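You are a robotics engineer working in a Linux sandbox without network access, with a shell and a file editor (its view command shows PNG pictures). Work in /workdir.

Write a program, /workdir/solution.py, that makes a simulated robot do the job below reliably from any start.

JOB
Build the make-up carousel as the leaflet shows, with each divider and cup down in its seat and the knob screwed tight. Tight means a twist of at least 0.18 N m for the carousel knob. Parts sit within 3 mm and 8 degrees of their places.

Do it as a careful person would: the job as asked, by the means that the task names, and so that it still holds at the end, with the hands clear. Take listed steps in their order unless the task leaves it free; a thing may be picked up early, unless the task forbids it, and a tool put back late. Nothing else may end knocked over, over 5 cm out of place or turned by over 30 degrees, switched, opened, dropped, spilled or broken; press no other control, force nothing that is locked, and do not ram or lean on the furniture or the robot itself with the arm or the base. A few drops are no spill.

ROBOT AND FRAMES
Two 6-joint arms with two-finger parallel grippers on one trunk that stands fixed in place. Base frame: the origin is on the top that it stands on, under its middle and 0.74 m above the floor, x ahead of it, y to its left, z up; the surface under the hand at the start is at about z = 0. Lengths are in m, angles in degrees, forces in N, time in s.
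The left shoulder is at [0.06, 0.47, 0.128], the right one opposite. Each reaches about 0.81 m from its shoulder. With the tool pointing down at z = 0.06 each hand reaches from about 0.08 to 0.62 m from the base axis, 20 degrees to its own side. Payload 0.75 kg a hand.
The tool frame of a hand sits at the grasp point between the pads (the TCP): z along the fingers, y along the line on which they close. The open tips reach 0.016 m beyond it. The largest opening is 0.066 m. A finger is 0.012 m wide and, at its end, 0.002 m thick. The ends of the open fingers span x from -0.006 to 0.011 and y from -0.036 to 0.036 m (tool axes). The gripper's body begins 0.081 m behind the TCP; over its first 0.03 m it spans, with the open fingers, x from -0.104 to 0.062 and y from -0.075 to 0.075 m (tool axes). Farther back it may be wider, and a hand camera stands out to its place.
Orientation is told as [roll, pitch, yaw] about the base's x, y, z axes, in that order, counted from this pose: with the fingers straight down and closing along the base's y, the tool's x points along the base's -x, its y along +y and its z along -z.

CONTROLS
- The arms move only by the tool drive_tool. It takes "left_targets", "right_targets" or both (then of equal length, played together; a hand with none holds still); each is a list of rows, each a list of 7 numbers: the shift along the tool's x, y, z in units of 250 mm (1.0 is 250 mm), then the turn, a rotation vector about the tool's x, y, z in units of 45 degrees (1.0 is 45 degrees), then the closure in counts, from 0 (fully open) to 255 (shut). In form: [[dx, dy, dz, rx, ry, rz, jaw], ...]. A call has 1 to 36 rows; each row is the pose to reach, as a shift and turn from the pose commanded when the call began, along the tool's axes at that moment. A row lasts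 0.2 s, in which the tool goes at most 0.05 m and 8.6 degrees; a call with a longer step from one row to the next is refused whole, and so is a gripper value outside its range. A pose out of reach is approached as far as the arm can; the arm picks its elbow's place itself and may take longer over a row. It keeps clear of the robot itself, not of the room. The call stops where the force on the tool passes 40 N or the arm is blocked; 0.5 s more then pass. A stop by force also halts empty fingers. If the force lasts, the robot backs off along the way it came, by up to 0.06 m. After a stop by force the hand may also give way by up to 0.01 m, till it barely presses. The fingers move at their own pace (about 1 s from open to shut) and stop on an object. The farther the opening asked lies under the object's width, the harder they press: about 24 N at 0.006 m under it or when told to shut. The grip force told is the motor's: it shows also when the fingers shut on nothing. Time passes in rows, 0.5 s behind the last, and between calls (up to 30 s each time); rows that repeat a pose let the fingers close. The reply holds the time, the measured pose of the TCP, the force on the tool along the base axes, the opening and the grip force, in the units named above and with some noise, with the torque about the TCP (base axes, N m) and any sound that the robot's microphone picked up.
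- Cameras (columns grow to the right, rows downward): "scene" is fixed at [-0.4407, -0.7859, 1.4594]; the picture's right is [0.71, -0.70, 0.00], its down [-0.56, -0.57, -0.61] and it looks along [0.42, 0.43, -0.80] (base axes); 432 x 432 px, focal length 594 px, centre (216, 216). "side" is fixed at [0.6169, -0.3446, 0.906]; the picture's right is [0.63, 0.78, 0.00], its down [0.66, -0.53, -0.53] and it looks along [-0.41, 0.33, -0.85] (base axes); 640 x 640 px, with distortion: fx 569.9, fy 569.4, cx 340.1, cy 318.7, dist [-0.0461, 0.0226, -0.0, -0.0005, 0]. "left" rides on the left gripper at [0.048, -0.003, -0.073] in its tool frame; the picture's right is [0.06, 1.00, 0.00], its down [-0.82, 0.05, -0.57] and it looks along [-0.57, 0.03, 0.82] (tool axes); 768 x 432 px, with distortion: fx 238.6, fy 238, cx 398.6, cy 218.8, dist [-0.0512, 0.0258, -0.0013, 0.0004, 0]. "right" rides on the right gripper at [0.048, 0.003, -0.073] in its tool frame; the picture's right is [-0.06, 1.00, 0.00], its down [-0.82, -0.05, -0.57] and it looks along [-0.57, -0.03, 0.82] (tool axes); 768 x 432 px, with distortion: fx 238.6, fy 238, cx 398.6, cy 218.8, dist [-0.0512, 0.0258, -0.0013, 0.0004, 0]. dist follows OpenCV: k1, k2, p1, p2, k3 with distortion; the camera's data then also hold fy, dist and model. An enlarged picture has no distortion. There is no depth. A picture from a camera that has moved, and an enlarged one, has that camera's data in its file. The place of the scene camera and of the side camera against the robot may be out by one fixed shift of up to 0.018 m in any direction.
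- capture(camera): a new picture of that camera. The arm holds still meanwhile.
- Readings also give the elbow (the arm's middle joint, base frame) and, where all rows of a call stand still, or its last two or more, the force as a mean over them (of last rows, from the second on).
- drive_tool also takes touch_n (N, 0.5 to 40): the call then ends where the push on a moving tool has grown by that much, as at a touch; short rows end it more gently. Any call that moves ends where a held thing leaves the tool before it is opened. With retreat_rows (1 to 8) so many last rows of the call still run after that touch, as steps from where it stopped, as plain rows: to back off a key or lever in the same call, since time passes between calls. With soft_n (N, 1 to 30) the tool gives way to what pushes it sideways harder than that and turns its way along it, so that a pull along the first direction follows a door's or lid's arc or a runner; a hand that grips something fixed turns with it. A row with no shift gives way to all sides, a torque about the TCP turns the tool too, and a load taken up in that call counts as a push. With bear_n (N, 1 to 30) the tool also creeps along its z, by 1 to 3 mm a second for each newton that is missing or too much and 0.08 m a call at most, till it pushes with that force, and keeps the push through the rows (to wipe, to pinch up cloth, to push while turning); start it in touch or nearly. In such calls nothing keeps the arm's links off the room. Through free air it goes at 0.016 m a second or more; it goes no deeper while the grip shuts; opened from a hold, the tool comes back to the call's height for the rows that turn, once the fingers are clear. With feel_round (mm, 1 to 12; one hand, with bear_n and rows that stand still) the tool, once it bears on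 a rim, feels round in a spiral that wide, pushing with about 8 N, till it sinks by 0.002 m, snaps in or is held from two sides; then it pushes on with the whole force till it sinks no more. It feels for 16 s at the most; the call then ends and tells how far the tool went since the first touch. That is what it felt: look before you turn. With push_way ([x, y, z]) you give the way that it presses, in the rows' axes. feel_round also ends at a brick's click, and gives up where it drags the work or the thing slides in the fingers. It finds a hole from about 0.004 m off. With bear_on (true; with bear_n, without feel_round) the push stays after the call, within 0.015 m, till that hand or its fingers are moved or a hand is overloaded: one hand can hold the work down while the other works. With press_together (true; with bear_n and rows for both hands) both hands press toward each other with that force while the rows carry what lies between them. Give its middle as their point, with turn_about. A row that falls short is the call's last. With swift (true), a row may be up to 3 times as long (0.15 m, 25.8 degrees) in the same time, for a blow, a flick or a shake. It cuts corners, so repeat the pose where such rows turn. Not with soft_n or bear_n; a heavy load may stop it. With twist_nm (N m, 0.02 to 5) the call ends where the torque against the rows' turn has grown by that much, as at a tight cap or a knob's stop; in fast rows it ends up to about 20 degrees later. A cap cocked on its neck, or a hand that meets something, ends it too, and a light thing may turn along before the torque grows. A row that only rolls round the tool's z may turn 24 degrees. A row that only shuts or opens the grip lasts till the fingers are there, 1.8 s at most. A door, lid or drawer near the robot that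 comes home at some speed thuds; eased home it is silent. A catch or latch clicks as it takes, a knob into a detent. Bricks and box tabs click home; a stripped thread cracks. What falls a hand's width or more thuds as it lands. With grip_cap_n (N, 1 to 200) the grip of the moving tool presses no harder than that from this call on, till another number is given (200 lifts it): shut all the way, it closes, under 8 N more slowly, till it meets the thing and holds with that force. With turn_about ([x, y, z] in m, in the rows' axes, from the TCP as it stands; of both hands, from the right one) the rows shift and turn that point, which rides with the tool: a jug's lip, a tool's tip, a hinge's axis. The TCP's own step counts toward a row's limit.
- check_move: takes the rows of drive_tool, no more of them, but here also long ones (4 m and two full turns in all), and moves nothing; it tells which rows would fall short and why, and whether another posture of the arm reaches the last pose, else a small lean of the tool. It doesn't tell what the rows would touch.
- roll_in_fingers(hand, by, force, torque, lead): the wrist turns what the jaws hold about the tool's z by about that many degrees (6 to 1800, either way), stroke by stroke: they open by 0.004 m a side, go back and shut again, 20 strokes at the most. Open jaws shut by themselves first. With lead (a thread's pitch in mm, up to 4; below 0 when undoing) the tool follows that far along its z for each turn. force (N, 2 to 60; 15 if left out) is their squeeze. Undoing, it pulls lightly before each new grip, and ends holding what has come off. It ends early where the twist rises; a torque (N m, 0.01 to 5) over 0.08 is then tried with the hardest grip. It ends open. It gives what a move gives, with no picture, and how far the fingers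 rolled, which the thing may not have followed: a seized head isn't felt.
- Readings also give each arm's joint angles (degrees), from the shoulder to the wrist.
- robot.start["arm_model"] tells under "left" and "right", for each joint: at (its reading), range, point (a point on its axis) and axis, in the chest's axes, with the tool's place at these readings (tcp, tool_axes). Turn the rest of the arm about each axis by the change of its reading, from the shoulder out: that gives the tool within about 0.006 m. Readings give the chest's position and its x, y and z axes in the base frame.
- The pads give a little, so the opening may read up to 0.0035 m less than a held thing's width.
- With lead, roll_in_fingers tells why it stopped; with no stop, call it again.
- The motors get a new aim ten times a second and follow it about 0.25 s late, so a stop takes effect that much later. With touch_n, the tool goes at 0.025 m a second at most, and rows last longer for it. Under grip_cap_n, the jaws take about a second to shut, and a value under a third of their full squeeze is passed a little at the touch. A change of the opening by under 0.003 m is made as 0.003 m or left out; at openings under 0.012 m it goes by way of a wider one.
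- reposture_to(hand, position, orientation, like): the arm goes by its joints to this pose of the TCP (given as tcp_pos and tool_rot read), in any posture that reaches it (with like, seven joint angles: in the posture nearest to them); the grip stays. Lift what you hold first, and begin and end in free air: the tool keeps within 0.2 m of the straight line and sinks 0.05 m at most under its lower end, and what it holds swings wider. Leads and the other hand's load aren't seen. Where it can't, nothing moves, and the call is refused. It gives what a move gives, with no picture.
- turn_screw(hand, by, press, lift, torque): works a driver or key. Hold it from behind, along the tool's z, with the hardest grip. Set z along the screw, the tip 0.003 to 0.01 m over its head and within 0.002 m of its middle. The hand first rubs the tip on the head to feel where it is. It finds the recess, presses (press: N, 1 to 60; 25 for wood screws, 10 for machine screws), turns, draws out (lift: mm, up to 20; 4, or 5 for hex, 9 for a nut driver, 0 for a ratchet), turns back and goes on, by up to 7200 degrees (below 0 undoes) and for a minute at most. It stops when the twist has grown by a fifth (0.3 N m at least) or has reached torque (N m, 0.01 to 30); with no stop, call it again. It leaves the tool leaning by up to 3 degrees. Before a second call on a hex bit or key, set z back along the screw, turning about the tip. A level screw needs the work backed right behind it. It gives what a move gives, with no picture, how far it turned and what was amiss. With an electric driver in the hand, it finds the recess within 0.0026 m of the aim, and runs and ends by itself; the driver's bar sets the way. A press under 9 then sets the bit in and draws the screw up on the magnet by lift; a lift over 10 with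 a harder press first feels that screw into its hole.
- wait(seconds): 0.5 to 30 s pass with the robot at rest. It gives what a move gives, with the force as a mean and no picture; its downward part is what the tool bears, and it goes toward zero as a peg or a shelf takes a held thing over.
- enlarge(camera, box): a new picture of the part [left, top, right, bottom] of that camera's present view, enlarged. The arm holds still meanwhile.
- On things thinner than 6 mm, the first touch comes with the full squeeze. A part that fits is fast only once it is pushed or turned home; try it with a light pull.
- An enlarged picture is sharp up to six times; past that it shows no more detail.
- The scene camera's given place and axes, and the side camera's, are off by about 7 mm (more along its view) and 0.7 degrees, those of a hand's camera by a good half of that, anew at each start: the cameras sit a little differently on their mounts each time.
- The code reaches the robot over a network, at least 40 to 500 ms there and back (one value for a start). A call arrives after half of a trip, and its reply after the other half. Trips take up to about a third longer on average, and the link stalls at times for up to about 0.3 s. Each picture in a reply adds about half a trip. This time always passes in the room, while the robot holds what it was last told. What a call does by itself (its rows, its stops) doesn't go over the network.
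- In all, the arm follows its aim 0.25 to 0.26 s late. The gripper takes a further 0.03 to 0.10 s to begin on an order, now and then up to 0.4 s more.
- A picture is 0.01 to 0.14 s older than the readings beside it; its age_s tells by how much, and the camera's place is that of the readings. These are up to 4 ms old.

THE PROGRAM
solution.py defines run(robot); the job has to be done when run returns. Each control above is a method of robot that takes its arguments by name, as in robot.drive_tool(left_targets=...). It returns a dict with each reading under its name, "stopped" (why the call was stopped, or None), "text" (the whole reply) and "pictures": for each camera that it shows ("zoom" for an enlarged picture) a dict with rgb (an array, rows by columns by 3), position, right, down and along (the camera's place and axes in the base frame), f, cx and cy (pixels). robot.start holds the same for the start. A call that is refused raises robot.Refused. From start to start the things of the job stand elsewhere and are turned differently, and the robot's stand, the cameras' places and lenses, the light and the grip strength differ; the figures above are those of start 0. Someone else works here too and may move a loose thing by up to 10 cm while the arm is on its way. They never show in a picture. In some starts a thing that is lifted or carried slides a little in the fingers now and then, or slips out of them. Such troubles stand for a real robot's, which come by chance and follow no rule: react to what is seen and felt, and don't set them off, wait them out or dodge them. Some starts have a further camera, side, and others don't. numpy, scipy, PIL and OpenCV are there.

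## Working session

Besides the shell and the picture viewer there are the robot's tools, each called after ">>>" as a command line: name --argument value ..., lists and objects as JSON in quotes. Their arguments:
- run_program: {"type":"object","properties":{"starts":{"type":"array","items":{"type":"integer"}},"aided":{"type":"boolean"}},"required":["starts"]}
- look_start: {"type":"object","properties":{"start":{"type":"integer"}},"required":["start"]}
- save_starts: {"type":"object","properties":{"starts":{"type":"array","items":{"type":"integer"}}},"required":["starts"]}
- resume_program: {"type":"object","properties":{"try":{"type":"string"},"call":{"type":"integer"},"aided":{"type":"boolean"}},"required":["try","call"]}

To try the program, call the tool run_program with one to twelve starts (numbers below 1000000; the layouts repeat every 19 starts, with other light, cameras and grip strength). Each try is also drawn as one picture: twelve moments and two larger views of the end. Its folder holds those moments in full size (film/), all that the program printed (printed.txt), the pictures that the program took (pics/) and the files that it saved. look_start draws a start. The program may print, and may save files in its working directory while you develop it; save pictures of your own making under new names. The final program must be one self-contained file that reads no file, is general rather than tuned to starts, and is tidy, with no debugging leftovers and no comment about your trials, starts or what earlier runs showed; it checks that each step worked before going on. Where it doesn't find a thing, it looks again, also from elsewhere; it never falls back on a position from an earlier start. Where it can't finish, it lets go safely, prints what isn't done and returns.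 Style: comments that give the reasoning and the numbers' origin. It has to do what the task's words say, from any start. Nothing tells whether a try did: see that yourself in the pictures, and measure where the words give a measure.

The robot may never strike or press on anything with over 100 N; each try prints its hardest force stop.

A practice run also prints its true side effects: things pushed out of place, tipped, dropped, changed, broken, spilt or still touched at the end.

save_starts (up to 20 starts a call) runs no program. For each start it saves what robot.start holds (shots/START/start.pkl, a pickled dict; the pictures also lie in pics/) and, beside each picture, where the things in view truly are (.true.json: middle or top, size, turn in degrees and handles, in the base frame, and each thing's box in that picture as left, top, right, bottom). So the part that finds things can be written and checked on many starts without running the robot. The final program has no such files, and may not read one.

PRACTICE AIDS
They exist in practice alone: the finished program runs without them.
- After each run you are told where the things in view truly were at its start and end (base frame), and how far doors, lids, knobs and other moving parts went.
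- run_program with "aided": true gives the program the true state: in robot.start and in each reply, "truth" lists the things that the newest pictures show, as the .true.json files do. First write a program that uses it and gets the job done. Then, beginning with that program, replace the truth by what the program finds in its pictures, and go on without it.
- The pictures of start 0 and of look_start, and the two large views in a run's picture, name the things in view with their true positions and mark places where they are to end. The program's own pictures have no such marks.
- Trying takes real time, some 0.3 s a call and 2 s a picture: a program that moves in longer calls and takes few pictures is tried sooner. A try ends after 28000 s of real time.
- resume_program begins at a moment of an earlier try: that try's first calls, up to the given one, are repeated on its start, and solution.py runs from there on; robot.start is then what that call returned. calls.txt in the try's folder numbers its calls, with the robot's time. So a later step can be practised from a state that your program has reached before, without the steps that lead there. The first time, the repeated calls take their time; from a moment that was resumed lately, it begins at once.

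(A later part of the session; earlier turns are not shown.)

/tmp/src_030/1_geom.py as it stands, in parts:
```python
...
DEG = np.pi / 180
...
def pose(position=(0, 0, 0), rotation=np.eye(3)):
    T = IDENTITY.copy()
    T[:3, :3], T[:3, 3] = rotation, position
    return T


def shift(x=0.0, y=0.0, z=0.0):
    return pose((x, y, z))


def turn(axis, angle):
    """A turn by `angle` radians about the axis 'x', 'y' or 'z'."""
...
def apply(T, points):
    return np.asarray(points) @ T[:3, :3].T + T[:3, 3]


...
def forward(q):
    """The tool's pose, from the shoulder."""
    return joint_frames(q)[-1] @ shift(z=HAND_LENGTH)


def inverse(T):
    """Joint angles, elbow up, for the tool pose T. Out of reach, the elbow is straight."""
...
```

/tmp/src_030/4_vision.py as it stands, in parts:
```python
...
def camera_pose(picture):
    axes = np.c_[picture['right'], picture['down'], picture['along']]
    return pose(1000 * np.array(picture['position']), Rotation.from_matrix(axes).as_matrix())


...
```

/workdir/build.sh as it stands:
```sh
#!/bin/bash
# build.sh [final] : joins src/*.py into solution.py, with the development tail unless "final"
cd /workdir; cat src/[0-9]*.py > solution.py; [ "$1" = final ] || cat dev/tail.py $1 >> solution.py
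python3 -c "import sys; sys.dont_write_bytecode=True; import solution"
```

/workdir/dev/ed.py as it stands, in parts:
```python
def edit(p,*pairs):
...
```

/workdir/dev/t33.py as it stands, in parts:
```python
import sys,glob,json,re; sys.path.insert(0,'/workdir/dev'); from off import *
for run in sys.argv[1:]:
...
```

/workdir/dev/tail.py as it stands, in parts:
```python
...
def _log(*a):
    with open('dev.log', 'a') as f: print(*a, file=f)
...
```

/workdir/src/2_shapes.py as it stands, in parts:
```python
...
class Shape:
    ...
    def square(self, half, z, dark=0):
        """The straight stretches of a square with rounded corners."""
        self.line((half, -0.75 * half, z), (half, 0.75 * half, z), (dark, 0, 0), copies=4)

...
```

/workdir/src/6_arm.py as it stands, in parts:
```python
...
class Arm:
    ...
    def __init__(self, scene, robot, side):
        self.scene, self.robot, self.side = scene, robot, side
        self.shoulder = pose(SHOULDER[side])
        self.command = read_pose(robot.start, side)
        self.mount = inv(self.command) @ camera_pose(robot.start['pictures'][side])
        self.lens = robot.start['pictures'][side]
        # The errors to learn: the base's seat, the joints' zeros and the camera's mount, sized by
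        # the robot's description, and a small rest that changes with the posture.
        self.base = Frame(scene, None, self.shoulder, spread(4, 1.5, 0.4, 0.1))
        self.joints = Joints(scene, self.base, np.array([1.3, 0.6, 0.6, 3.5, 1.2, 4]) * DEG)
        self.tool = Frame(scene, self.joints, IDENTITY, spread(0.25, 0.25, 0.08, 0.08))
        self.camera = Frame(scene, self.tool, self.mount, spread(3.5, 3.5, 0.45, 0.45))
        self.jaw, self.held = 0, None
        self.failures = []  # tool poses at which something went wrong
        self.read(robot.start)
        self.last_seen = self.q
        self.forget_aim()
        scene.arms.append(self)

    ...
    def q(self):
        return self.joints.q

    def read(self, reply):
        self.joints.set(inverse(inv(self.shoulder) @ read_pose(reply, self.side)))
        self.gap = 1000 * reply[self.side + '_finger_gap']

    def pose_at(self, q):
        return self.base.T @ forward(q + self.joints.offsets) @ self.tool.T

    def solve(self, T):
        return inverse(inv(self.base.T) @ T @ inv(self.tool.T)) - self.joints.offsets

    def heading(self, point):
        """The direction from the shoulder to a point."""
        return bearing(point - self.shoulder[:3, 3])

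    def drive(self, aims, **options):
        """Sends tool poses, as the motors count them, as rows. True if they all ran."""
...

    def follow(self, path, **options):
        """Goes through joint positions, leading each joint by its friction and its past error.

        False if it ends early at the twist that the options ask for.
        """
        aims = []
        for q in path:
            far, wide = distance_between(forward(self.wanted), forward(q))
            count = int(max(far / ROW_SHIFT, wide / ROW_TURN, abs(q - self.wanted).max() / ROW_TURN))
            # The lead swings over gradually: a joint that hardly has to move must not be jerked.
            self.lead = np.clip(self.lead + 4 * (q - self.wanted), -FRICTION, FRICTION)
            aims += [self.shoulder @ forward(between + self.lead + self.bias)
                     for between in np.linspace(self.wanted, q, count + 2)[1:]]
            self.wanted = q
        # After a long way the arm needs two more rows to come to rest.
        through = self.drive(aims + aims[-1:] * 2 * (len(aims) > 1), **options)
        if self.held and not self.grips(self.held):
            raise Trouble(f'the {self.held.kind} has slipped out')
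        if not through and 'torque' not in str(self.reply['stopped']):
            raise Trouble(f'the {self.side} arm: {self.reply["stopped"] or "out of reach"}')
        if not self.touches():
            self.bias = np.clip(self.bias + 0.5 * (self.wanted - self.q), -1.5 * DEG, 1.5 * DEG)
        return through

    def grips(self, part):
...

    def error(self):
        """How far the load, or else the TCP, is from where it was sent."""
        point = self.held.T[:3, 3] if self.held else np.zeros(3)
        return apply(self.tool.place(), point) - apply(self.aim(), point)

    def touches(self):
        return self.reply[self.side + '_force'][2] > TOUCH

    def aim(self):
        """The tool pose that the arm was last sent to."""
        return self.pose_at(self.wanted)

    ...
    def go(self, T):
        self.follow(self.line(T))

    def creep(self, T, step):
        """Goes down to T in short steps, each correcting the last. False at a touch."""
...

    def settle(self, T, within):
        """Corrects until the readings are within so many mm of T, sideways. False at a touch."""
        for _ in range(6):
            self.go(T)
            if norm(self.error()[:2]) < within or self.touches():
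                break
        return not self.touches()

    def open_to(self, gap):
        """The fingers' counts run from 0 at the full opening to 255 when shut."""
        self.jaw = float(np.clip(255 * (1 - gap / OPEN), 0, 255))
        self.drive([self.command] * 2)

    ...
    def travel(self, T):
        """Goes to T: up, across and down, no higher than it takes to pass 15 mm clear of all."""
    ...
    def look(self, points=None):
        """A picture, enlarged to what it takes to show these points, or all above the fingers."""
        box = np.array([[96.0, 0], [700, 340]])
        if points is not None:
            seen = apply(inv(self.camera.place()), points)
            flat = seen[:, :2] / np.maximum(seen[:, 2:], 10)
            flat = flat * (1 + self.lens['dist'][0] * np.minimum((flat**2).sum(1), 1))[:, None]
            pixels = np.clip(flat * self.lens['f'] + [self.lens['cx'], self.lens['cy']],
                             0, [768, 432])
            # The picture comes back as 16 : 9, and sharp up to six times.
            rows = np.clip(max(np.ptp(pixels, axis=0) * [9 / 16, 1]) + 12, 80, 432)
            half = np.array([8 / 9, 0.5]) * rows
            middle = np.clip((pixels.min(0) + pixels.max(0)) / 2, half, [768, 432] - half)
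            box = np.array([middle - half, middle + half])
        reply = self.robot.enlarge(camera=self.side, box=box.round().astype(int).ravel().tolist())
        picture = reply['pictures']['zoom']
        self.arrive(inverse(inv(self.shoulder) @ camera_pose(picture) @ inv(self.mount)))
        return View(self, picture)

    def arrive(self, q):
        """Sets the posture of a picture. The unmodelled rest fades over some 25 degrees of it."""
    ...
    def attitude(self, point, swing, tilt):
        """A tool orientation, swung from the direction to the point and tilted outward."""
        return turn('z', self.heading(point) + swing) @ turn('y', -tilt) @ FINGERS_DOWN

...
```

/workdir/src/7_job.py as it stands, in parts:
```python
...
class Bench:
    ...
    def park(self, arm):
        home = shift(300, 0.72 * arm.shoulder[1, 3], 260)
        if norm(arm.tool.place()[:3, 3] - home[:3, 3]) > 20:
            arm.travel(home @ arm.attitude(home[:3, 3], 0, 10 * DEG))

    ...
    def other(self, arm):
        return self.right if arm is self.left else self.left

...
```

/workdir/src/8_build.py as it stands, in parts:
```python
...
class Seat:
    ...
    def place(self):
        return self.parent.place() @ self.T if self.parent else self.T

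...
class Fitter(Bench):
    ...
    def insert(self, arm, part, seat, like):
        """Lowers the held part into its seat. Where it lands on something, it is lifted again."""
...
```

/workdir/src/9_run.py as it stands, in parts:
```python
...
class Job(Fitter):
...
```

```bash
cd /workdir; cat > dev/x.py <<'P'
def _run(robot):
    job = Job(robot); arm = job.left; job.park(job.right)
    for p in (np.array([300., 30, 110]), np.array([280., 200, 110])):
        arm.travel(shift(*p) @ arm.attitude(p, 0, 20 * DEG))
        _log('posture', arm.q / DEG)
        base = arm.wanted + arm.lead + arm.bias
        for j, step, n in (0, 0.1, 5), (1, 0.3, 8), (2, 0.25, 7), (4, 0.15, 6):
            out = []; q0 = arm.q
            for k in list(range(1, n + 1)) + list(range(n - 1, -n - 1, -1)) + list(range(-n + 1, 1)):
                T = arm.shoulder @ forward(base + np.eye(6)[j] * k * step * DEG)
                arm.drive([T]); a = (arm.q - q0)[j] / DEG
                arm.drive([T] * 3); b = (arm.q - q0)[j] / DEG
                out.append((k * step, a, b))
            print('joint', j); print(np.array(out).T.round(2))
P
./build.sh dev/x.py
```

```text
(no output)
```

>>> run_program --starts '[47]'

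```text
start 47: the program ran to its end; ended at 485 s after 419 calls; force stops 0; side effects: none; picture: runs/033_start47/film.png
truly, at the start (base frame, m): carousel foot middle [0.322, 0.03, 0.026], turned -90.0 degrees; glide ring middle [0.255, 0.142, 0.011], turned -98.0 degrees; turntable tray middle [0.377, 0.267, 0.079], turned -87.0 degrees; carousel divider middle [0.217, 0.369, 0.035], turned 3.0 degrees; carousel divider middle [0.219, 0.319, 0.035], turned 3.0 degrees; carousel divider middle [0.222, 0.269, 0.035], turned 3.0 degrees; carousel divider middle [0.225, 0.219, 0.035], turned 3.0 degrees; carousel sleeve middle [0.156, -0.186, 0.011], turned 85.0 degrees; cup tray middle [0.408, -0.257, 0.016], turned -90.0 degrees; brush cup middle [0.195, -0.074, 0.029], turned -46.0 degrees; brush cup middle [0.236, -0.176, 0.029], turned -128.0 degrees; brush cup middle [0.302, -0.253, 0.029], turned -95.0 degrees; brush cup middle [0.183, -0.347, 0.026], turned 49.0 degrees; carousel sleeve middle [0.326, -0.157, 0.023], turned -6.0 degrees; ring dish middle [0.445, 0.01, 0.008], turned 77.0 degrees; carousel knob middle [0.483, -0.087, 0.022], turned -2.0 degrees
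truly, at the end (base frame, m): carousel foot middle [0.322, 0.03, 0.026], turned -90.0 degrees; glide ring middle [0.255, 0.142, 0.011], turned -98.0 degrees; turntable tray middle [0.377, 0.267, 0.079], turned -87.0 degrees; carousel divider middle [0.217, 0.369, 0.035], turned 3.0 degrees; carousel divider middle [0.219, 0.319, 0.035], turned 3.0 degrees; carousel divider middle [0.222, 0.269, 0.035], turned 3.0 degrees; carousel divider middle [0.225, 0.219, 0.035], turned 3.0 degrees; carousel sleeve middle [0.156, -0.186, 0.011], turned 85.0 degrees; cup tray middle [0.408, -0.257, 0.016], turned -90.0 degrees; brush cup middle [0.195, -0.074, 0.029], turned -46.0 degrees; brush cup middle [0.236, -0.176, 0.029], turned -128.0 degrees; brush cup middle [0.302, -0.253, 0.029], turned -95.0 degrees; brush cup middle [0.183, -0.347, 0.026], turned 49.0 degrees; carousel sleeve middle [0.326, -0.157, 0.023], turned -6.0 degrees; ring dish middle [0.445, 0.01, 0.008], turned 77.0 degrees; carousel knob middle [0.483, -0.087, 0.022], turned -2.0 degrees
7  0.57  0.53  0.4  -0.3  -0.39 -0.4  -0.68 -1.03 -1.53 -1.67 -1.6  -1.69 -1.47 -1.06 -0.83 -0.57 -0.12]]
joint 4
[[ 0.15  0.3   0.45  0.6   0.75  0.9   0.75  0.6   0.45  0.3   0.15  0.   -0.15 -0.3  -0.45 -0.6  -0.75 -0.9  -0.75 -0.6  -0.45 -0.3  -0.15  0.  ]
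 [-0.03 -0.04  0.09  0.08  0.25  0.19  0.42  0.41  0.42  0.46  0.39 -0.3  -0.31 -0.31 -0.28 -0.23 -0.91 -0.96 -0.98 -0.97 -0.73 -0.75 -0.66 -0.68]
 [-0.06  0.09  0.08  0.05  0.22  0.16  0.41  0.42  0.43  0.36  0.45 -0.31 -0.32 -0.29 -0.26 -0.29 -0.94 -0.97 -0.98 -0.73 -0.73 -0.77 -0.66 -0.71]]
joint 0
[[ 0.1   0.2   0.3   0.4   0.5   0.4   0.3   0.2   0.1   0.   -0.1  -0.2  -0.3  -0.4  -0.5  -0.4  -0.3  -0.2  -0.1   0.  ]
 [ 0.18  0.11  0.12  0.11  0.19  0.2   0.21  0.2   0.01 -0.27 -0.28 -0.28 -0.26 -0.26 -0.42 -0.49 -0.49 -0.47 -0.36 -0.19]
 [ 0.18  0.11  0.11  0.11  0.2   0.21  0.2   0.2   0.01 -0.28 -0.28 -0.26 -0.26 -0.28 -0.47 -0.49 -0.49 -0.47 -0.36 -0.19]]
joint 1
[[ 0.3   0.6   0.9   1.2   1.5   1.8   2.1   2.4   2.1   1.8   1.5   1.2   0.9   0.6   0.3   0.   -0.3  -0.6  -0.9  -1.2  -1.5  -1.8  -2.1  -2.4  -2.1  -1.8  -1.5  -1.2  -0.9  -0.6  -0.3   0.  ]
 [-0.01  0.02  0.59  0.66  1.21  1.78  1.82  2.02  2.04  2.07  2.02  1.96  1.61  1.06  1.02  0.68  0.44  0.21 -0.41 -0.66 -0.99 -1.22 -1.34 -1.82 -1.95 -1.97 -1.99 -1.87 -1.14 -1.05 -0.81 -0.4 ]
 [-0.01  0.05  0.6   0.71  1.21  1.81  1.83  2.02  2.05  2.02  2.    1.94  1.61  1.03  1.    0.62  0.39  0.14 -0.44 -0.67 -1.   -1.23 -1.36 -1.92 -1.96 -1.98 -1.98 -1.78 -1.13 -1.05 -0.82 -0.38]]
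joint 2
[[ 0.25  0.5   0.75  1.    1.25  1.5   1.75  1.5   1.25  1.    0.75  0.5   0.25  0.   -0.25 -0.5  -0.75 -1.   -1.25 -1.5  -1.75 -1.5  -1.25 -1.   -0.75 -0.5  -0.25  0.  ]
 [ 0.02  0.18  0.3   0.41  0.57  1.06  1.22  1.33  1.31  1.31  1.2   1.04  0.37  0.26  0.13 -0.26 -0.49 -1.   -1.13 -1.27 -1.36 -1.43 -1.39 -1.32 -1.09 -0.88 -0.54 -0.32]
 [ 0.07  0.19  0.32  0.48  0.64  1.06  1.28  1.31  1.32  1.24  1.17  0.81  0.37  0.25  0.04 -0.24 -0.58 -1.09 -1.14 -1.34 -1.37 -1.41 -1.34 -1.28 -1.02 -0.83 -0.49 -0.23]]
joint 4
[[ 0.15  0.3   0.45  0.6   0.75  0.9   0.75  0.6   0.45  0.3   0.15  0.   -0.15 -0.3  -0.45 -0.6  -0.75 -0.9  -0.75 -0.6  -0.45 -0.3  -0.15  0.  ]
 [-0.02  0.15  0.12  0.98  1.02  1.07  1.04  1.07  1.    1.03  0.4   0.4   0.38  0.38 -0.31 -0.38 -0.4  -0.4  -0.38 -0.4  -0.42  0.06  0.19  0.21]
 [ 0.06  0.13  0.23  1.    1.04  1.04  1.07  1.09  1.03  1.03  0.4   0.38  0.38  0.4  -0.36 -0.4  -0.4  -0.4  -0.38 -0.4  -0.32  0.19  0.21  0.21]]
```

```bash
cd /workdir; cat > dev/x.py <<'P'
def _run(robot):
    job = Job(robot); rng = np.random.default_rng(0)
    for arm, p in (job.left, (300., 30, 110)), (job.left, (280., 200, 110)), (job.right, (320., -20, 150)):
        p = np.array(p); job.park(job.other(arm))
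        arm.travel(shift(*p) @ arm.attitude(p, 0.3, 20 * DEG)); T0 = arm.aim()
        R = turn('z', -arm.heading(p))[:3, :3]
        tip = lambda q: R @ apply(arm.pose_at(q), [0, 0, 40])
        send = lambda qs: arm.drive([arm.shoulder @ forward(q) for q in qs])
        K = np.array([0.3, -1.2, -1, 0.8, 1, 0]) * DEG; D = np.array([0.25, 0.9, 0.6, 0.5, 0.6, 0]) * DEG
        def hop(T, h): return [arm.solve(shift(z=h) @ T)]
        ways = {'plain': lambda T, q: [q] * 2,
                'hop8': lambda T, q: hop(T, 8) * 2 + [q] * 2,
                'hop15': lambda T, q: hop(T, 15) * 2 + [q] * 2,
                'kick1': lambda T, q: [q + K] * 2 + [q] * 2,
                'kick2': lambda T, q: [q + 2 * K] * 2 + [q] * 2,
                'kick2slow': lambda T, q: [q + 2 * K] * 2 + [q + K, q + K / 2, q, q],
                'dither': lambda T, q: [q + D * a for a in (1.5, -1.5, 1.2, -1.2, .9, -.9, .6, -.6, .3, 0, 0)],
                'dither2': lambda T, q: [q + D * a for a in (2.5, -2.5, 2, -2, 1.5, -1.5, 1, -1, .5, 0, 0)]}
        print(arm.side, (arm.q / DEG).round())
        for name, way in ways.items():
            E, P = [], []
            for k in range(12):
                T = shift(*rng.normal(size=2) * 0.8) @ T0; q = arm.solve(T)
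                send(way(T, q)); E.append(tip(arm.q) - tip(q))
                if name in ('hop15', 'kick2', 'dither') and k % 2:
                    q0 = arm.q; send([q + np.eye(6)[1] * a * DEG for a in (0.6, 1.2, 1.2)])
                    P.append(tip(arm.q) - tip(np.r_[q0[0], arm.q[1], q0[2:]]) + [0, 0, tip(arm.q)[2] - tip(q0)[2]]); send([q])
            print(f' {name:9}', 'mean', np.mean(E, 0).round(1), 'sd', np.std(E, 0), *(('plunge', np.mean(P, 0).round(1), np.std(P, 0)) if P else ()))
P
./build.sh dev/x.py
```

```text
(no output)
```

>>> run_program --starts '[47]'

```text
start 47: the program ran to its end; ended at 197 s after 123 calls; force stops 0; side effects: none; picture: runs/034_start47/film.png
truly, at the start (base frame, m): carousel foot middle [0.322, 0.03, 0.026], turned -90.0 degrees; glide ring middle [0.255, 0.142, 0.011], turned -98.0 degrees; turntable tray middle [0.377, 0.267, 0.079], turned -87.0 degrees; carousel divider middle [0.217, 0.369, 0.035], turned 3.0 degrees; carousel divider middle [0.219, 0.319, 0.035], turned 3.0 degrees; carousel divider middle [0.222, 0.269, 0.035], turned 3.0 degrees; carousel divider middle [0.225, 0.219, 0.035], turned 3.0 degrees; carousel sleeve middle [0.156, -0.186, 0.011], turned 85.0 degrees; cup tray middle [0.408, -0.257, 0.016], turned -90.0 degrees; brush cup middle [0.195, -0.074, 0.029], turned -46.0 degrees; brush cup middle [0.236, -0.176, 0.029], turned -128.0 degrees; brush cup middle [0.302, -0.253, 0.029], turned -95.0 degrees; brush cup middle [0.183, -0.347, 0.026], turned 49.0 degrees; carousel sleeve middle [0.326, -0.157, 0.023], turned -6.0 degrees; ring dish middle [0.445, 0.01, 0.008], turned 77.0 degrees; carousel knob middle [0.483, -0.087, 0.022], turned -2.0 degrees
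truly, at the end (base frame, m): carousel foot middle [0.322, 0.03, 0.026], turned -90.0 degrees; glide ring middle [0.255, 0.142, 0.011], turned -98.0 degrees; turntable tray middle [0.377, 0.267, 0.079], turned -87.0 degrees; carousel divider middle [0.217, 0.369, 0.035], turned 3.0 degrees; carousel divider middle [0.219, 0.319, 0.035], turned 3.0 degrees; carousel divider middle [0.222, 0.269, 0.035], turned 3.0 degrees; carousel divider middle [0.225, 0.219, 0.035], turned 3.0 degrees; carousel sleeve middle [0.156, -0.186, 0.011], turned 85.0 degrees; cup tray middle [0.408, -0.257, 0.016], turned -90.0 degrees; brush cup middle [0.195, -0.074, 0.029], turned -46.0 degrees; brush cup middle [0.236, -0.176, 0.029], turned -128.0 degrees; brush cup middle [0.302, -0.253, 0.029], turned -95.0 degrees; brush cup middle [0.183, -0.347, 0.026], turned 49.0 degrees; carousel sleeve middle [0.326, -0.157, 0.023], turned -6.0 degrees; ring dish middle [0.445, 0.01, 0.008], turned 77.0 degrees; carousel knob middle [0.483, -0.087, 0.022], turned -2.0 degrees
left [-64.  30.  79.   9.  53. -24.]
 plain     mean [-0.1  0.3 -0.1] sd [0.46 0.88 0.16]
 hop8      mean [0.6 1.2 1.1] sd [0.53 0.96 1.01]
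 hop15     mean [-0.   0.4  0. ] sd [0.86 0.7  1.51] plunge [-0.1 -0.2 -8.2] [0.53 0.15 1.73]
 kick1     mean [1.1 1.8 2.9] sd [0.81 0.73 1.22]
 kick2     mean [1.3 1.7 5.6] sd [1.37 1.51 1.25] plunge [ -0.3  -0.3 -13.2] [0.46 0.7  1.64]
 kick2slow mean [1.  1.7 4.9] sd [0.95 0.67 1.35]
 dither    mean [-2.   0.6 -4.6] sd [0.95 0.79 1.26] plunge [ 0.6 -0.1 -4. ] [0.4  0.11 1.74]
```

```bash
cd /workdir; head -9 runs/034_start47/printed.txt
```

```text
left [-64.  30.  79.   9.  53. -24.]
 plain     mean [-0.1  0.3 -0.1] sd [0.46 0.88 0.16]
 hop8      mean [0.6 1.2 1.1] sd [0.53 0.96 1.01]
 hop15     mean [-0.   0.4  0. ] sd [0.86 0.7  1.51] plunge [-0.1 -0.2 -8.2] [0.53 0.15 1.73]
 kick1     mean [1.1 1.8 2.9] sd [0.81 0.73 1.22]
 kick2     mean [1.3 1.7 5.6] sd [1.37 1.51 1.25] plunge [ -0.3  -0.3 -13.2] [0.46 0.7  1.64]
 kick2slow mean [1.  1.7 4.9] sd [0.95 0.67 1.35]
 dither    mean [-2.   0.6 -4.6] sd [0.95 0.79 1.26] plunge [ 0.6 -0.1 -4. ] [0.4  0.11 1.74]
```

```bash
cd /workdir; cat > /tmp/e4.py <<'P'
import sys; sys.path.insert(0,'/workdir/dev'); from ed import edit
edit('src/6_arm.py',
('''        self.mount = inv(self.command) @ camera_pose(robot.start['pictures'][side])
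        self.lens = robot.start['pictures'][side]
''','''        self.lens = robot.start['pictures'][side]
        self.mount = pose(CAMERA_MOUNT[side], (inv(self.command) @ camera_pose(self.lens))[:3, :3])
        self.skews = []  # how far the camera's place in each picture was from that by the readings
'''),
('''POLE = ''','''CAMERA_MOUNT = {'left': (47.8, -2.8, -72.9), 'right': (47.8, 2.8, -72.9)}
POLE = '''),
('''        self.arrive(inverse(inv(self.shoulder) @ camera_pose(picture) @ inv(self.mount)))
''','''        # The arm creeps on a little after a reading, so the picture tells the posture better. The
        # places in the pictures are off by a steady millimetre or so against the readings.
        tool = inv(self.shoulder) @ camera_pose(picture) @ inv(self.mount)
        self.skews.append((tool - forward(self.q))[:3, 3])
        self.arrive(inverse(shift(*-np.mean(self.skews, 0)) @ tool))
'''),
('''    def follow(self, path, **options):''','''    def follow(self, path, gain=0.5, **options):'''),
('''        aims = []
        for q in path:''','''        if not self.touches():
            self.bias = np.clip(self.bias + gain * (self.wanted - self.q), -2 * DEG, 2 * DEG)
        aims = []
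        for q in path:'''),
('''        if not self.touches():
            self.bias = np.clip(self.bias + 0.5 * (self.wanted - self.q), -1.5 * DEG, 1.5 * DEG)
        return through''','''        return through'''),
('''        self.read(robot.start)
''','''        self.reply = robot.start
        self.read(robot.start)
'''),
(('''    def error(self):''','''    def touches('''),'''    def tip(self, T):
        """Where the load's underside, or else the TCP, is with the tool at T."""
        return (T @ self.held.T if self.held else T)[:3, 3]

    def error(self):
        return self.tip(self.tool.place()) - self.tip(self.aim())

'''),
(('''    def settle(self''','''    def open_to('''),'''    def settle(self, T, within, gain=0.7):
        """Gets the tip to within so many mm of the shoulder's way down through T. False at a touch.

        The joints stick, and slip by 1 or 2 mm at a time, so it takes some tries to hit the spot.
        """
        q = self.solve(T)
        down = self.tip(self.pose_at(q + SHOULDER_STEP)) - self.tip(T)
        for tries in range(20):
            miss = self.tip(self.tool.place()) - self.tip(T)
            miss -= down * miss[2] / down[2]
            if norm(miss) < within * (1 + tries / 20) or self.touches():
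                break
            self.follow([self.solve(shift(*-gain * miss) @ self.aim())], gain=0)
        self.wanted, self.bias = self.q, self.bias + self.wanted - self.q
        self.tries = tries
        return not self.touches()

    def plunge(self, T):
        """Goes down to T's height by the shoulder alone, so that the other joints stay stuck."""
        while self.tip(self.tool.place())[2] > self.tip(T)[2]:
            self.follow([self.wanted + SHOULDER_STEP], gain=0)
            if self.touches() or self.wanted[1] - self.q[1] > 2 * DEG:
                return False
        return True

'''),
('''TOUCH = ''','''SHOULDER_STEP = np.array([0, 0.2, 0, 0, 0, 0]) * DEG
TOUCH = '''))
P
python3 /tmp/e4.py; cat > dev/x.py <<'P'
def _run(robot):
    job = Job(robot); rng = np.random.default_rng(0)
    for arm, p in (job.left, (330., -30, 100)), (job.left, (280., 100, 100)), (job.right, (320., 20, 170)):
        p = np.array(p); job.park(job.other(arm))
        arm.travel(shift(*p) @ arm.attitude(p, 0.3, 20 * DEG)); T0 = arm.aim()
        R = turn('z', -arm.heading(p))[:3, :3]; print(arm.side, (arm.q / DEG).round())
        for gain in 0.4, 0.7, 1.0:
            N, E, H, F = [], [], [], []
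            for k in range(9):
                T = shift(*rng.normal(size=2) * 3) @ T0
                arm.go(shift(z=16) @ T); arm.creep(shift(z=4) @ T, 4); arm.settle(T, 0.6, gain); N.append(arm.tries); H.append((arm.tool.place() - T)[2, 3])
                ok = arm.plunge(shift(z=-1) @ T); E.append(R @ (arm.tool.place() - T)[:3, 3]); F.append(arm.reply[arm.side + '_force'][2] + 100 * (not ok))
            print(gain, N, 'h', np.min(H).round(1), np.max(H).round(1), 'rms', np.sqrt(np.mean(np.square(E), 0)), 'max', abs(np.array(E)).max(0), 'F', max(F))
P
./build.sh dev/x.py
```

```text
(no output)
```

>>> run_program --starts '[47]'

```text
start 47: the program ran to its end; ended at 958 s after 956 calls; force stops 0; side effects: none; picture: runs/035_start47/film.png
truly, at the start (base frame, m): carousel foot middle [0.322, 0.03, 0.026], turned -90.0 degrees; glide ring middle [0.255, 0.142, 0.011], turned -98.0 degrees; turntable tray middle [0.377, 0.267, 0.079], turned -87.0 degrees; carousel divider middle [0.217, 0.369, 0.035], turned 3.0 degrees; carousel divider middle [0.219, 0.319, 0.035], turned 3.0 degrees; carousel divider middle [0.222, 0.269, 0.035], turned 3.0 degrees; carousel divider middle [0.225, 0.219, 0.035], turned 3.0 degrees; carousel sleeve middle [0.156, -0.186, 0.011], turned 85.0 degrees; cup tray middle [0.408, -0.257, 0.016], turned -90.0 degrees; brush cup middle [0.195, -0.074, 0.029], turned -46.0 degrees; brush cup middle [0.236, -0.176, 0.029], turned -128.0 degrees; brush cup middle [0.302, -0.253, 0.029], turned -95.0 degrees; brush cup middle [0.183, -0.347, 0.026], turned 49.0 degrees; carousel sleeve middle [0.326, -0.157, 0.023], turned -6.0 degrees; ring dish middle [0.445, 0.01, 0.008], turned 77.0 degrees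; carousel knob middle [0.483, -0.087, 0.022], turned -2.0 degrees
truly, at the end (base frame, m): carousel foot middle [0.322, 0.03, 0.026], turned -90.0 degrees; glide ring middle [0.255, 0.142, 0.011], turned -98.0 degrees; turntable tray middle [0.366, 0.295, 0.079], turned -87.0 degrees; carousel divider middle [0.217, 0.369, 0.035], turned 3.0 degrees; carousel divider middle [0.219, 0.319, 0.035], turned 3.0 degrees; carousel divider middle [0.222, 0.269, 0.035], turned 3.0 degrees; carousel divider middle [0.225, 0.219, 0.035], turned 3.0 degrees; carousel sleeve middle [0.156, -0.186, 0.011], turned 85.0 degrees; cup tray middle [0.408, -0.257, 0.016], turned -90.0 degrees; brush cup middle [0.195, -0.074, 0.029], turned -46.0 degrees; brush cup middle [0.236, -0.176, 0.029], turned -128.0 degrees; brush cup middle [0.302, -0.253, 0.029], turned -95.0 degrees; brush cup middle [0.183, -0.347, 0.026], turned 49.0 degrees; carousel sleeve middle [0.326, -0.157, 0.023], turned -6.0 degrees; ring dish middle [0.445, 0.01, 0.008], turned 77.0 degrees; carousel knob middle [0.483, -0.087, 0.022], turned -2.0 degrees
left [-64.  44.  58.   8.  60. -23.]
0.4 [4, 4, 1, 4, 5, 1, 3, 0, 0] h 0.3 10.7 rms [0.98 0.78 2.32] max [2.02 1.55 3.7 ] F 2.2
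0.7 [5, 5, 3, 1, 3, 0, 3, 3, 7] h 1.9 20.5 rms [1.61 0.77 2.64] max [2.68 1.24 4.6 ] F 2.6
1.0 [2, 0, 2, 6, 4, 0, 0, 3, 0] h 2.1 8.3 rms [0.8  0.62 2.41] max [1.32 1.55 3.5 ] F 3.6
left [-63.  17.  97.  10.  46. -26.]
0.4 [0, 7, 2, 3, 4, 0, 0, 7, 3] h 1.3 6.4 rms [0.63 0.41 1.85] max [1.02 0.88 3.  ] F 3.4
0.7 [1, 0, 1, 2, 4, 2, 3, 5, 0] h 2.0 6.7 rms [0.97 0.95 2.1 ] max [1.39 2.08 2.9 ] F 2.5
1.0 [1, 1, 4, 0, 0, 2, 3, 0, 1] h 1.9 6.4 rms [1.02 0.91 2.74] max [1.75 2.01 4.9 ] F 3.0
right [ 60.  39.  54.   7.  70. -20.]
0.4 [2, 2, 3, 4, 2, 3, 0, 6, 4] h 2.0 6.2 rms [1.03 0.71 2.8 ] max [2.41 1.78 4.7 ] F 2.5
0.7 [3, 9, 0, 1, 1, 3, 3, 0, 0] h 1.3 6.0 rms [1.23 1.06 2.64] max [2.51 2.04 4.4 ] F 2.3
1.0 [2, 1, 0, 1, 2, 1, 1, 3, 0] h 1.1 10.2 rms [0.88 1.26 3.89] max [1.24 2.84 6.6 ] F 2.5
```

```bash
cd /workdir; python3 - <<'P'
import sys; sys.path.insert(0,'/workdir/dev'); from off import *
np.set_printoptions(precision=2,suppress=True,linewidth=200,floatmode='fixed',sign=' ')
rows=[eval(l) for l in open('runs/035_start47/arm.txt')]
D={}; k=0; shown=0
for c,side,t,held,q0,qa,q,F,M in rows:
    q0,qa,q=map(np.array,(q0,qa,q)); d=qa[-1]-qa[0]
    pl=len(qa)==2 and abs(d[[0,2,4]]).max()<0.002 and d[1]>0.1
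    k=k+1 if pl else 0
    if pl:
        a=forward(np.r_[q0[0],q[1],q0[2:]]*DEG)[:3,3]; b=forward(q*DEG)[:3,3]; e=turn('z',-q[0]*DEG)[:3,:3]@(b-a)
        D.setdefault(min(k,5),[]).append(np.r_[e[:2],(q-q0)[1]])
    if 330<c<362: print(c,'P' if pl else ' ','daim',d[[0,1,2,3,4]],'dq',(q-q0)[[0,1,2,3,4]],'aim-q',(qa[-1]-q)[[0,1,2,3,4]])
for k,v in sorted(D.items()): v=np.array(v); print(k,len(v),'mean',v.mean(0),'sd',v.std(0),'frac>0.7',(norm(v[:,:2],axis=1)>0.7).mean().round(2))
P
```

```text
331 P daim [ 0.00  0.20  0.00  0.00  0.00] dq [-0.03  0.21  0.10  0.02 -0.09] aim-q [ 0.51  1.22 -0.91 -0.08 -0.04]
332   daim [ 0.75 -3.40  0.22  0.21  1.48] dq [ 0.59 -1.80  0.04  0.32  1.69] aim-q [ 0.66 -0.38 -0.73 -0.19 -0.25]
333   daim [-0.02  0.49  0.34 -0.05 -0.95] dq [ 0.02 -0.01  0.06 -0.01 -0.60] aim-q [ 0.62  0.12 -0.45 -0.24 -0.59]
334   daim [-0.03  0.57  0.49 -0.03 -0.59] dq [-0.01 -0.06  0.70  0.04 -1.07] aim-q [ 0.60  0.75 -0.66 -0.30 -0.12]
335   daim [-0.03  0.22  0.32 -0.03 -0.30] dq [-0.09  0.07  0.20  0.01 -0.16] aim-q [ 0.66  0.91 -0.54 -0.34 -0.26]
336   daim [ 0.02  0.22  0.40 -0.02 -0.47] dq [-0.01  0.30  0.16 -0.05 -0.27] aim-q [ 0.68  0.82 -0.31 -0.31 -0.46]
337 P daim [ 0.00  0.20  0.00  0.00  0.00] dq [-0.04  0.03  0.15  0.06 -0.06] aim-q [ 0.72  0.99 -0.46 -0.37 -0.39]
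338 P daim [ 0.00  0.20  0.00  0.00  0.00] dq [ 0.02  0.02  0.07 -0.06 -0.22] aim-q [ 0.70  1.17 -0.53 -0.30 -0.17]
339 P daim [ 0.00  0.20  0.00  0.00  0.00] dq [-0.01  0.02  0.21  0.08 -0.10] aim-q [ 0.71  1.34 -0.74 -0.39 -0.07]
340 P daim [ 0.00  0.20  0.00  0.00  0.00] dq [-0.01  0.18 -0.01  0.04  0.06] aim-q [ 0.72  1.37 -0.73 -0.43 -0.14]
341 P daim [ 0.00  0.20  0.00  0.00  0.00] dq [ 0.03  0.14  0.25 -0.10 -0.21] aim-q [ 0.69  1.43 -0.98 -0.32  0.08]
342   daim [ 0.05 -1.71 -2.86 -0.39  2.69] dq [ 0.04  0.14 -2.88 -0.35  3.31] aim-q [ 0.70 -0.42 -0.96 -0.37 -0.54]
343   daim [ 0.01  0.49  1.11  0.30 -1.29] dq [-0.02 -0.05  0.35  0.21 -1.09] aim-q [ 0.72  0.13 -0.20 -0.27 -0.75]
344   daim [ 0.01  0.38  0.67  0.06 -0.77] dq [-0.02 -0.02  1.30  0.14 -1.36] aim-q [ 0.76  0.53 -0.83 -0.35 -0.16]
345   daim [ 0.02  0.09  0.26 -0.00 -0.41] dq [-0.01  0.01  0.19  0.06 -0.28] aim-q [ 0.79  0.62 -0.76 -0.42 -0.29]
346 P daim [ 0.00  0.20  0.00  0.00  0.00] dq [ 0.02  0.02  0.05 -0.04  0.03] aim-q [ 0.77  0.80 -0.80 -0.38 -0.32]
347 P daim [ 0.00  0.20  0.00  0.00  0.00] dq [ 0.01 -0.02  0.03 -0.00 -0.01] aim-q [ 0.76  1.02 -0.83 -0.37 -0.30]
348 P daim [ 0.00  0.20  0.00  0.00  0.00] dq [-0.03  0.05 -0.07  0.01  0.02] aim-q [ 0.79  1.17 -0.76 -0.38 -0.32]
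349 P daim [ 0.00  0.20  0.00  0.00  0.00] dq [ 0.01  0.39  0.10  0.04 -0.05] aim-q [ 0.78  0.98 -0.86 -0.42 -0.27]
350   daim [-0.97 -0.82 -4.04 -0.07  3.24] dq [-0.95  0.04 -3.44 -0.16  3.08] aim-q [ 0.76  0.12 -1.47 -0.33 -0.10]
351   daim [ 0.09  0.60  0.82  0.16 -0.86] dq [-0.02 -0.02 -0.16  0.04 -0.45] aim-q [ 0.86  0.73 -0.49 -0.21 -0.51]
352   daim [ 0.10  0.61  0.58  0.10 -0.58] dq [ 0.09 -0.03  0.50 -0.00 -0.47] aim-q [ 0.87  1.37 -0.41 -0.10 -0.62]
353   daim [ 0.05  0.31  0.52  0.12 -0.59] dq [ 0.05  0.25  0.79  0.65 -0.71] aim-q [ 0.87  1.44 -0.68 -0.63 -0.49]
354   daim [ 0.02  0.25  0.31 -0.18 -0.47] dq [ 0.02  0.47  0.06 -0.57 -0.32] aim-q [ 0.87  1.21 -0.43 -0.24 -0.64]
355   daim [ 0.29 -0.07  0.02 -0.15 -0.02] dq [ 0.23 -0.07  0.24 -0.11 -0.11] aim-q [ 0.93  1.21 -0.65 -0.28 -0.55]
356   daim [-0.33  0.19 -0.74  0.16  0.42] dq [-0.00 -0.02  0.09  0.01 -0.07] aim-q [ 0.60  1.42 -1.48 -0.13 -0.07]
357   daim [-0.12  0.17 -0.29  0.04  0.14] dq [-0.11  0.22 -0.27  0.02  0.27] aim-q [ 0.59  1.37 -1.50 -0.11 -0.20]
358 P daim [ 0.00  0.20  0.00  0.00  0.00] dq [-0.00  0.04  0.02  0.00 -0.05] aim-q [ 0.60  1.53 -1.51 -0.12 -0.15]
359 P daim [ 0.00  0.20  0.00  0.00  0.00] dq [-0.01  0.32 -0.01 -0.02 -0.21] aim-q [ 0.60  1.41 -1.51 -0.10  0.06]
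360   daim [ 0.29 -3.29  1.16  0.11  1.01] dq [-0.00 -1.43  0.03  0.55  1.41] aim-q [ 0.90 -0.44 -0.37 -0.54 -0.35]
361   daim [ 0.05  0.36  0.83 -0.17 -1.10] dq [ 0.01 -0.03  1.13  0.01 -1.12] aim-q [ 0.94 -0.06 -0.68 -0.72 -0.32]
1 81 mean [-0.16  0.03  0.06] sd [ 0.49  0.46  0.15] frac>0.7 0.3
2 79 mean [-0.05 -0.01  0.14] sd [ 0.54  0.23  0.16] frac>0.7 0.24
3 70 mean [-0.05 -0.01  0.14] sd [ 0.50  0.35  0.15] frac>0.7 0.24
4 62 mean [ 0.00 -0.01  0.15] sd [ 0.45  0.17  0.15] frac>0.7 0.1
5 110 mean [-0.10 -0.04  0.19] sd [ 0.56  0.30  0.17] frac>0.7 0.25
```

```bash
cd /workdir; cat > dev/x.py <<'P'
def enter(self, T, within, gain, keep, step, rest):
    q = self.solve(T); down = self.tip(self.pose_at(q + SHOULDER_STEP)) - self.tip(T); log = []
    for tries in range(50):
        miss = self.tip(self.tool.place()) - self.tip(T); height = miss[2]
        log.append(miss.copy()); miss -= down * height / down[2]
        if height < -1: break
        if height > 0.5 and norm(miss) > within * (1 + tries / 30):
            miss[2] = min(0, height - 2)
            self.follow([self.solve(shift(*-gain * miss) @ self.aim())] * rest, gain=0)
        else:
            self.lead = self.lead * [keep, 1, keep, keep, keep, keep]
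            self.follow([self.wanted + step * SHOULDER_STEP], gain=0)
    self.wanted, self.bias = self.q, self.bias + self.wanted - self.q
    L = np.array(log); k = np.flatnonzero(L[:, 2] < 0)[0]; a = L[k - 1, 2] / (L[k - 1, 2] - L[k, 2])
    return tries, L[k - 1] + a * (L[k] - L[k - 1]), L[-1, 2]
def _run(robot):
    job = Job(robot); rng = np.random.default_rng(0); R_ = {}
    for arm, p in (job.left, (330., -30, 100)), (job.left, (280., 60, 100)), (job.right, (320., 20, 170)):
        p = np.array(p); job.park(job.other(arm))
        arm.travel(shift(*p) @ arm.attitude(p, 0.3, 20 * DEG)); T0 = arm.aim()
        R = turn('z', -arm.heading(p))[:3, :3]
        for k in range(9):
            for opt in (0.7, 1, 1, 1), (0.7, 0, 1, 1), (0.7, 0, 2, 1), (0.4, 0, 1.5, 1):
                T = shift(*rng.normal(size=2) * 3) @ T0
                arm.go(shift(z=16) @ T); arm.creep(shift(z=4) @ T, 4)
                n, e, h = enter(arm, T, 0.6, *opt); R_.setdefault(opt, []).append(np.r_[n, (R @ e)[:2], h])
    for opt, v in R_.items():
        v = np.array(v); print(opt, 'rms', np.sqrt(np.mean(v**2, 0)), 'max', abs(v).max(0), 'over1', (norm(v[:, 1:3], axis=1) > 1).mean().round(2))
P
./build.sh dev/x.py
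```

```text
(no output)
```

>>> run_program --starts '[47]'

```text
start 47: the program ran to its end; ended at 1415 s after 1428 calls; force stops 0; side effects: none; picture: runs/036_start47/film.png
truly, at the start (base frame, m): carousel foot middle [0.322, 0.03, 0.026], turned -90.0 degrees; glide ring middle [0.255, 0.142, 0.011], turned -98.0 degrees; turntable tray middle [0.377, 0.267, 0.079], turned -87.0 degrees; carousel divider middle [0.217, 0.369, 0.035], turned 3.0 degrees; carousel divider middle [0.219, 0.319, 0.035], turned 3.0 degrees; carousel divider middle [0.222, 0.269, 0.035], turned 3.0 degrees; carousel divider middle [0.225, 0.219, 0.035], turned 3.0 degrees; carousel sleeve middle [0.156, -0.186, 0.011], turned 85.0 degrees; cup tray middle [0.408, -0.257, 0.016], turned -90.0 degrees; brush cup middle [0.195, -0.074, 0.029], turned -46.0 degrees; brush cup middle [0.236, -0.176, 0.029], turned -128.0 degrees; brush cup middle [0.302, -0.253, 0.029], turned -95.0 degrees; brush cup middle [0.183, -0.347, 0.026], turned 49.0 degrees; carousel sleeve middle [0.326, -0.157, 0.023], turned -6.0 degrees; ring dish middle [0.445, 0.01, 0.008], turned 77.0 degrees; carousel knob middle [0.483, -0.087, 0.022], turned -2.0 degrees
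truly, at the end (base frame, m): carousel foot middle [0.322, 0.03, 0.026], turned -90.0 degrees; glide ring middle [0.255, 0.142, 0.011], turned -98.0 degrees; turntable tray middle [0.377, 0.267, 0.079], turned -87.0 degrees; carousel divider middle [0.217, 0.369, 0.035], turned 3.0 degrees; carousel divider middle [0.219, 0.319, 0.035], turned 3.0 degrees; carousel divider middle [0.222, 0.269, 0.035], turned 3.0 degrees; carousel divider middle [0.225, 0.219, 0.035], turned 3.0 degrees; carousel sleeve middle [0.156, -0.186, 0.011], turned 85.0 degrees; cup tray middle [0.408, -0.257, 0.016], turned -90.0 degrees; brush cup middle [0.195, -0.074, 0.029], turned -46.0 degrees; brush cup middle [0.236, -0.176, 0.029], turned -128.0 degrees; brush cup middle [0.302, -0.253, 0.029], turned -95.0 degrees; brush cup middle [0.183, -0.347, 0.026], turned 49.0 degrees; carousel sleeve middle [0.326, -0.157, 0.023], turned -6.0 degrees; ring dish middle [0.445, 0.01, 0.008], turned 77.0 degrees; carousel knob middle [0.483, -0.087, 0.022], turned -2.0 degrees
solution.py:2135: RuntimeWarning: divide by zero encountered in scalar divide
  L = np.array(log); k = np.flatnonzero(L[:, 2] < 0)[0]; a = L[k - 1, 2] / (L[k - 1, 2] - L[k, 2])
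solution.py:2136: RuntimeWarning: invalid value encountered in multiply
  return tries, L[k - 1] + a * (L[k] - L[k - 1]), L[-1, 2]
(0.7, 1, 1, 1) rms [10.62   nan   nan  2.94] max [22.   nan  nan  6.9] over1 0.15
(0.7, 0, 1, 1) rms [12.22  0.4   0.28  2.29] max [22.    0.74  0.52  4.2 ] over1 0.0
(0.7, 0, 2, 1) rms [6.54  nan  nan 4.13] max [16.   nan  nan  8.8] over1 0.3
(0.4, 0, 1.5, 1) rms [10.36  0.43  0.44  3.28] max [22.    1.1   1.06  7.4 ] over1 0.19
```

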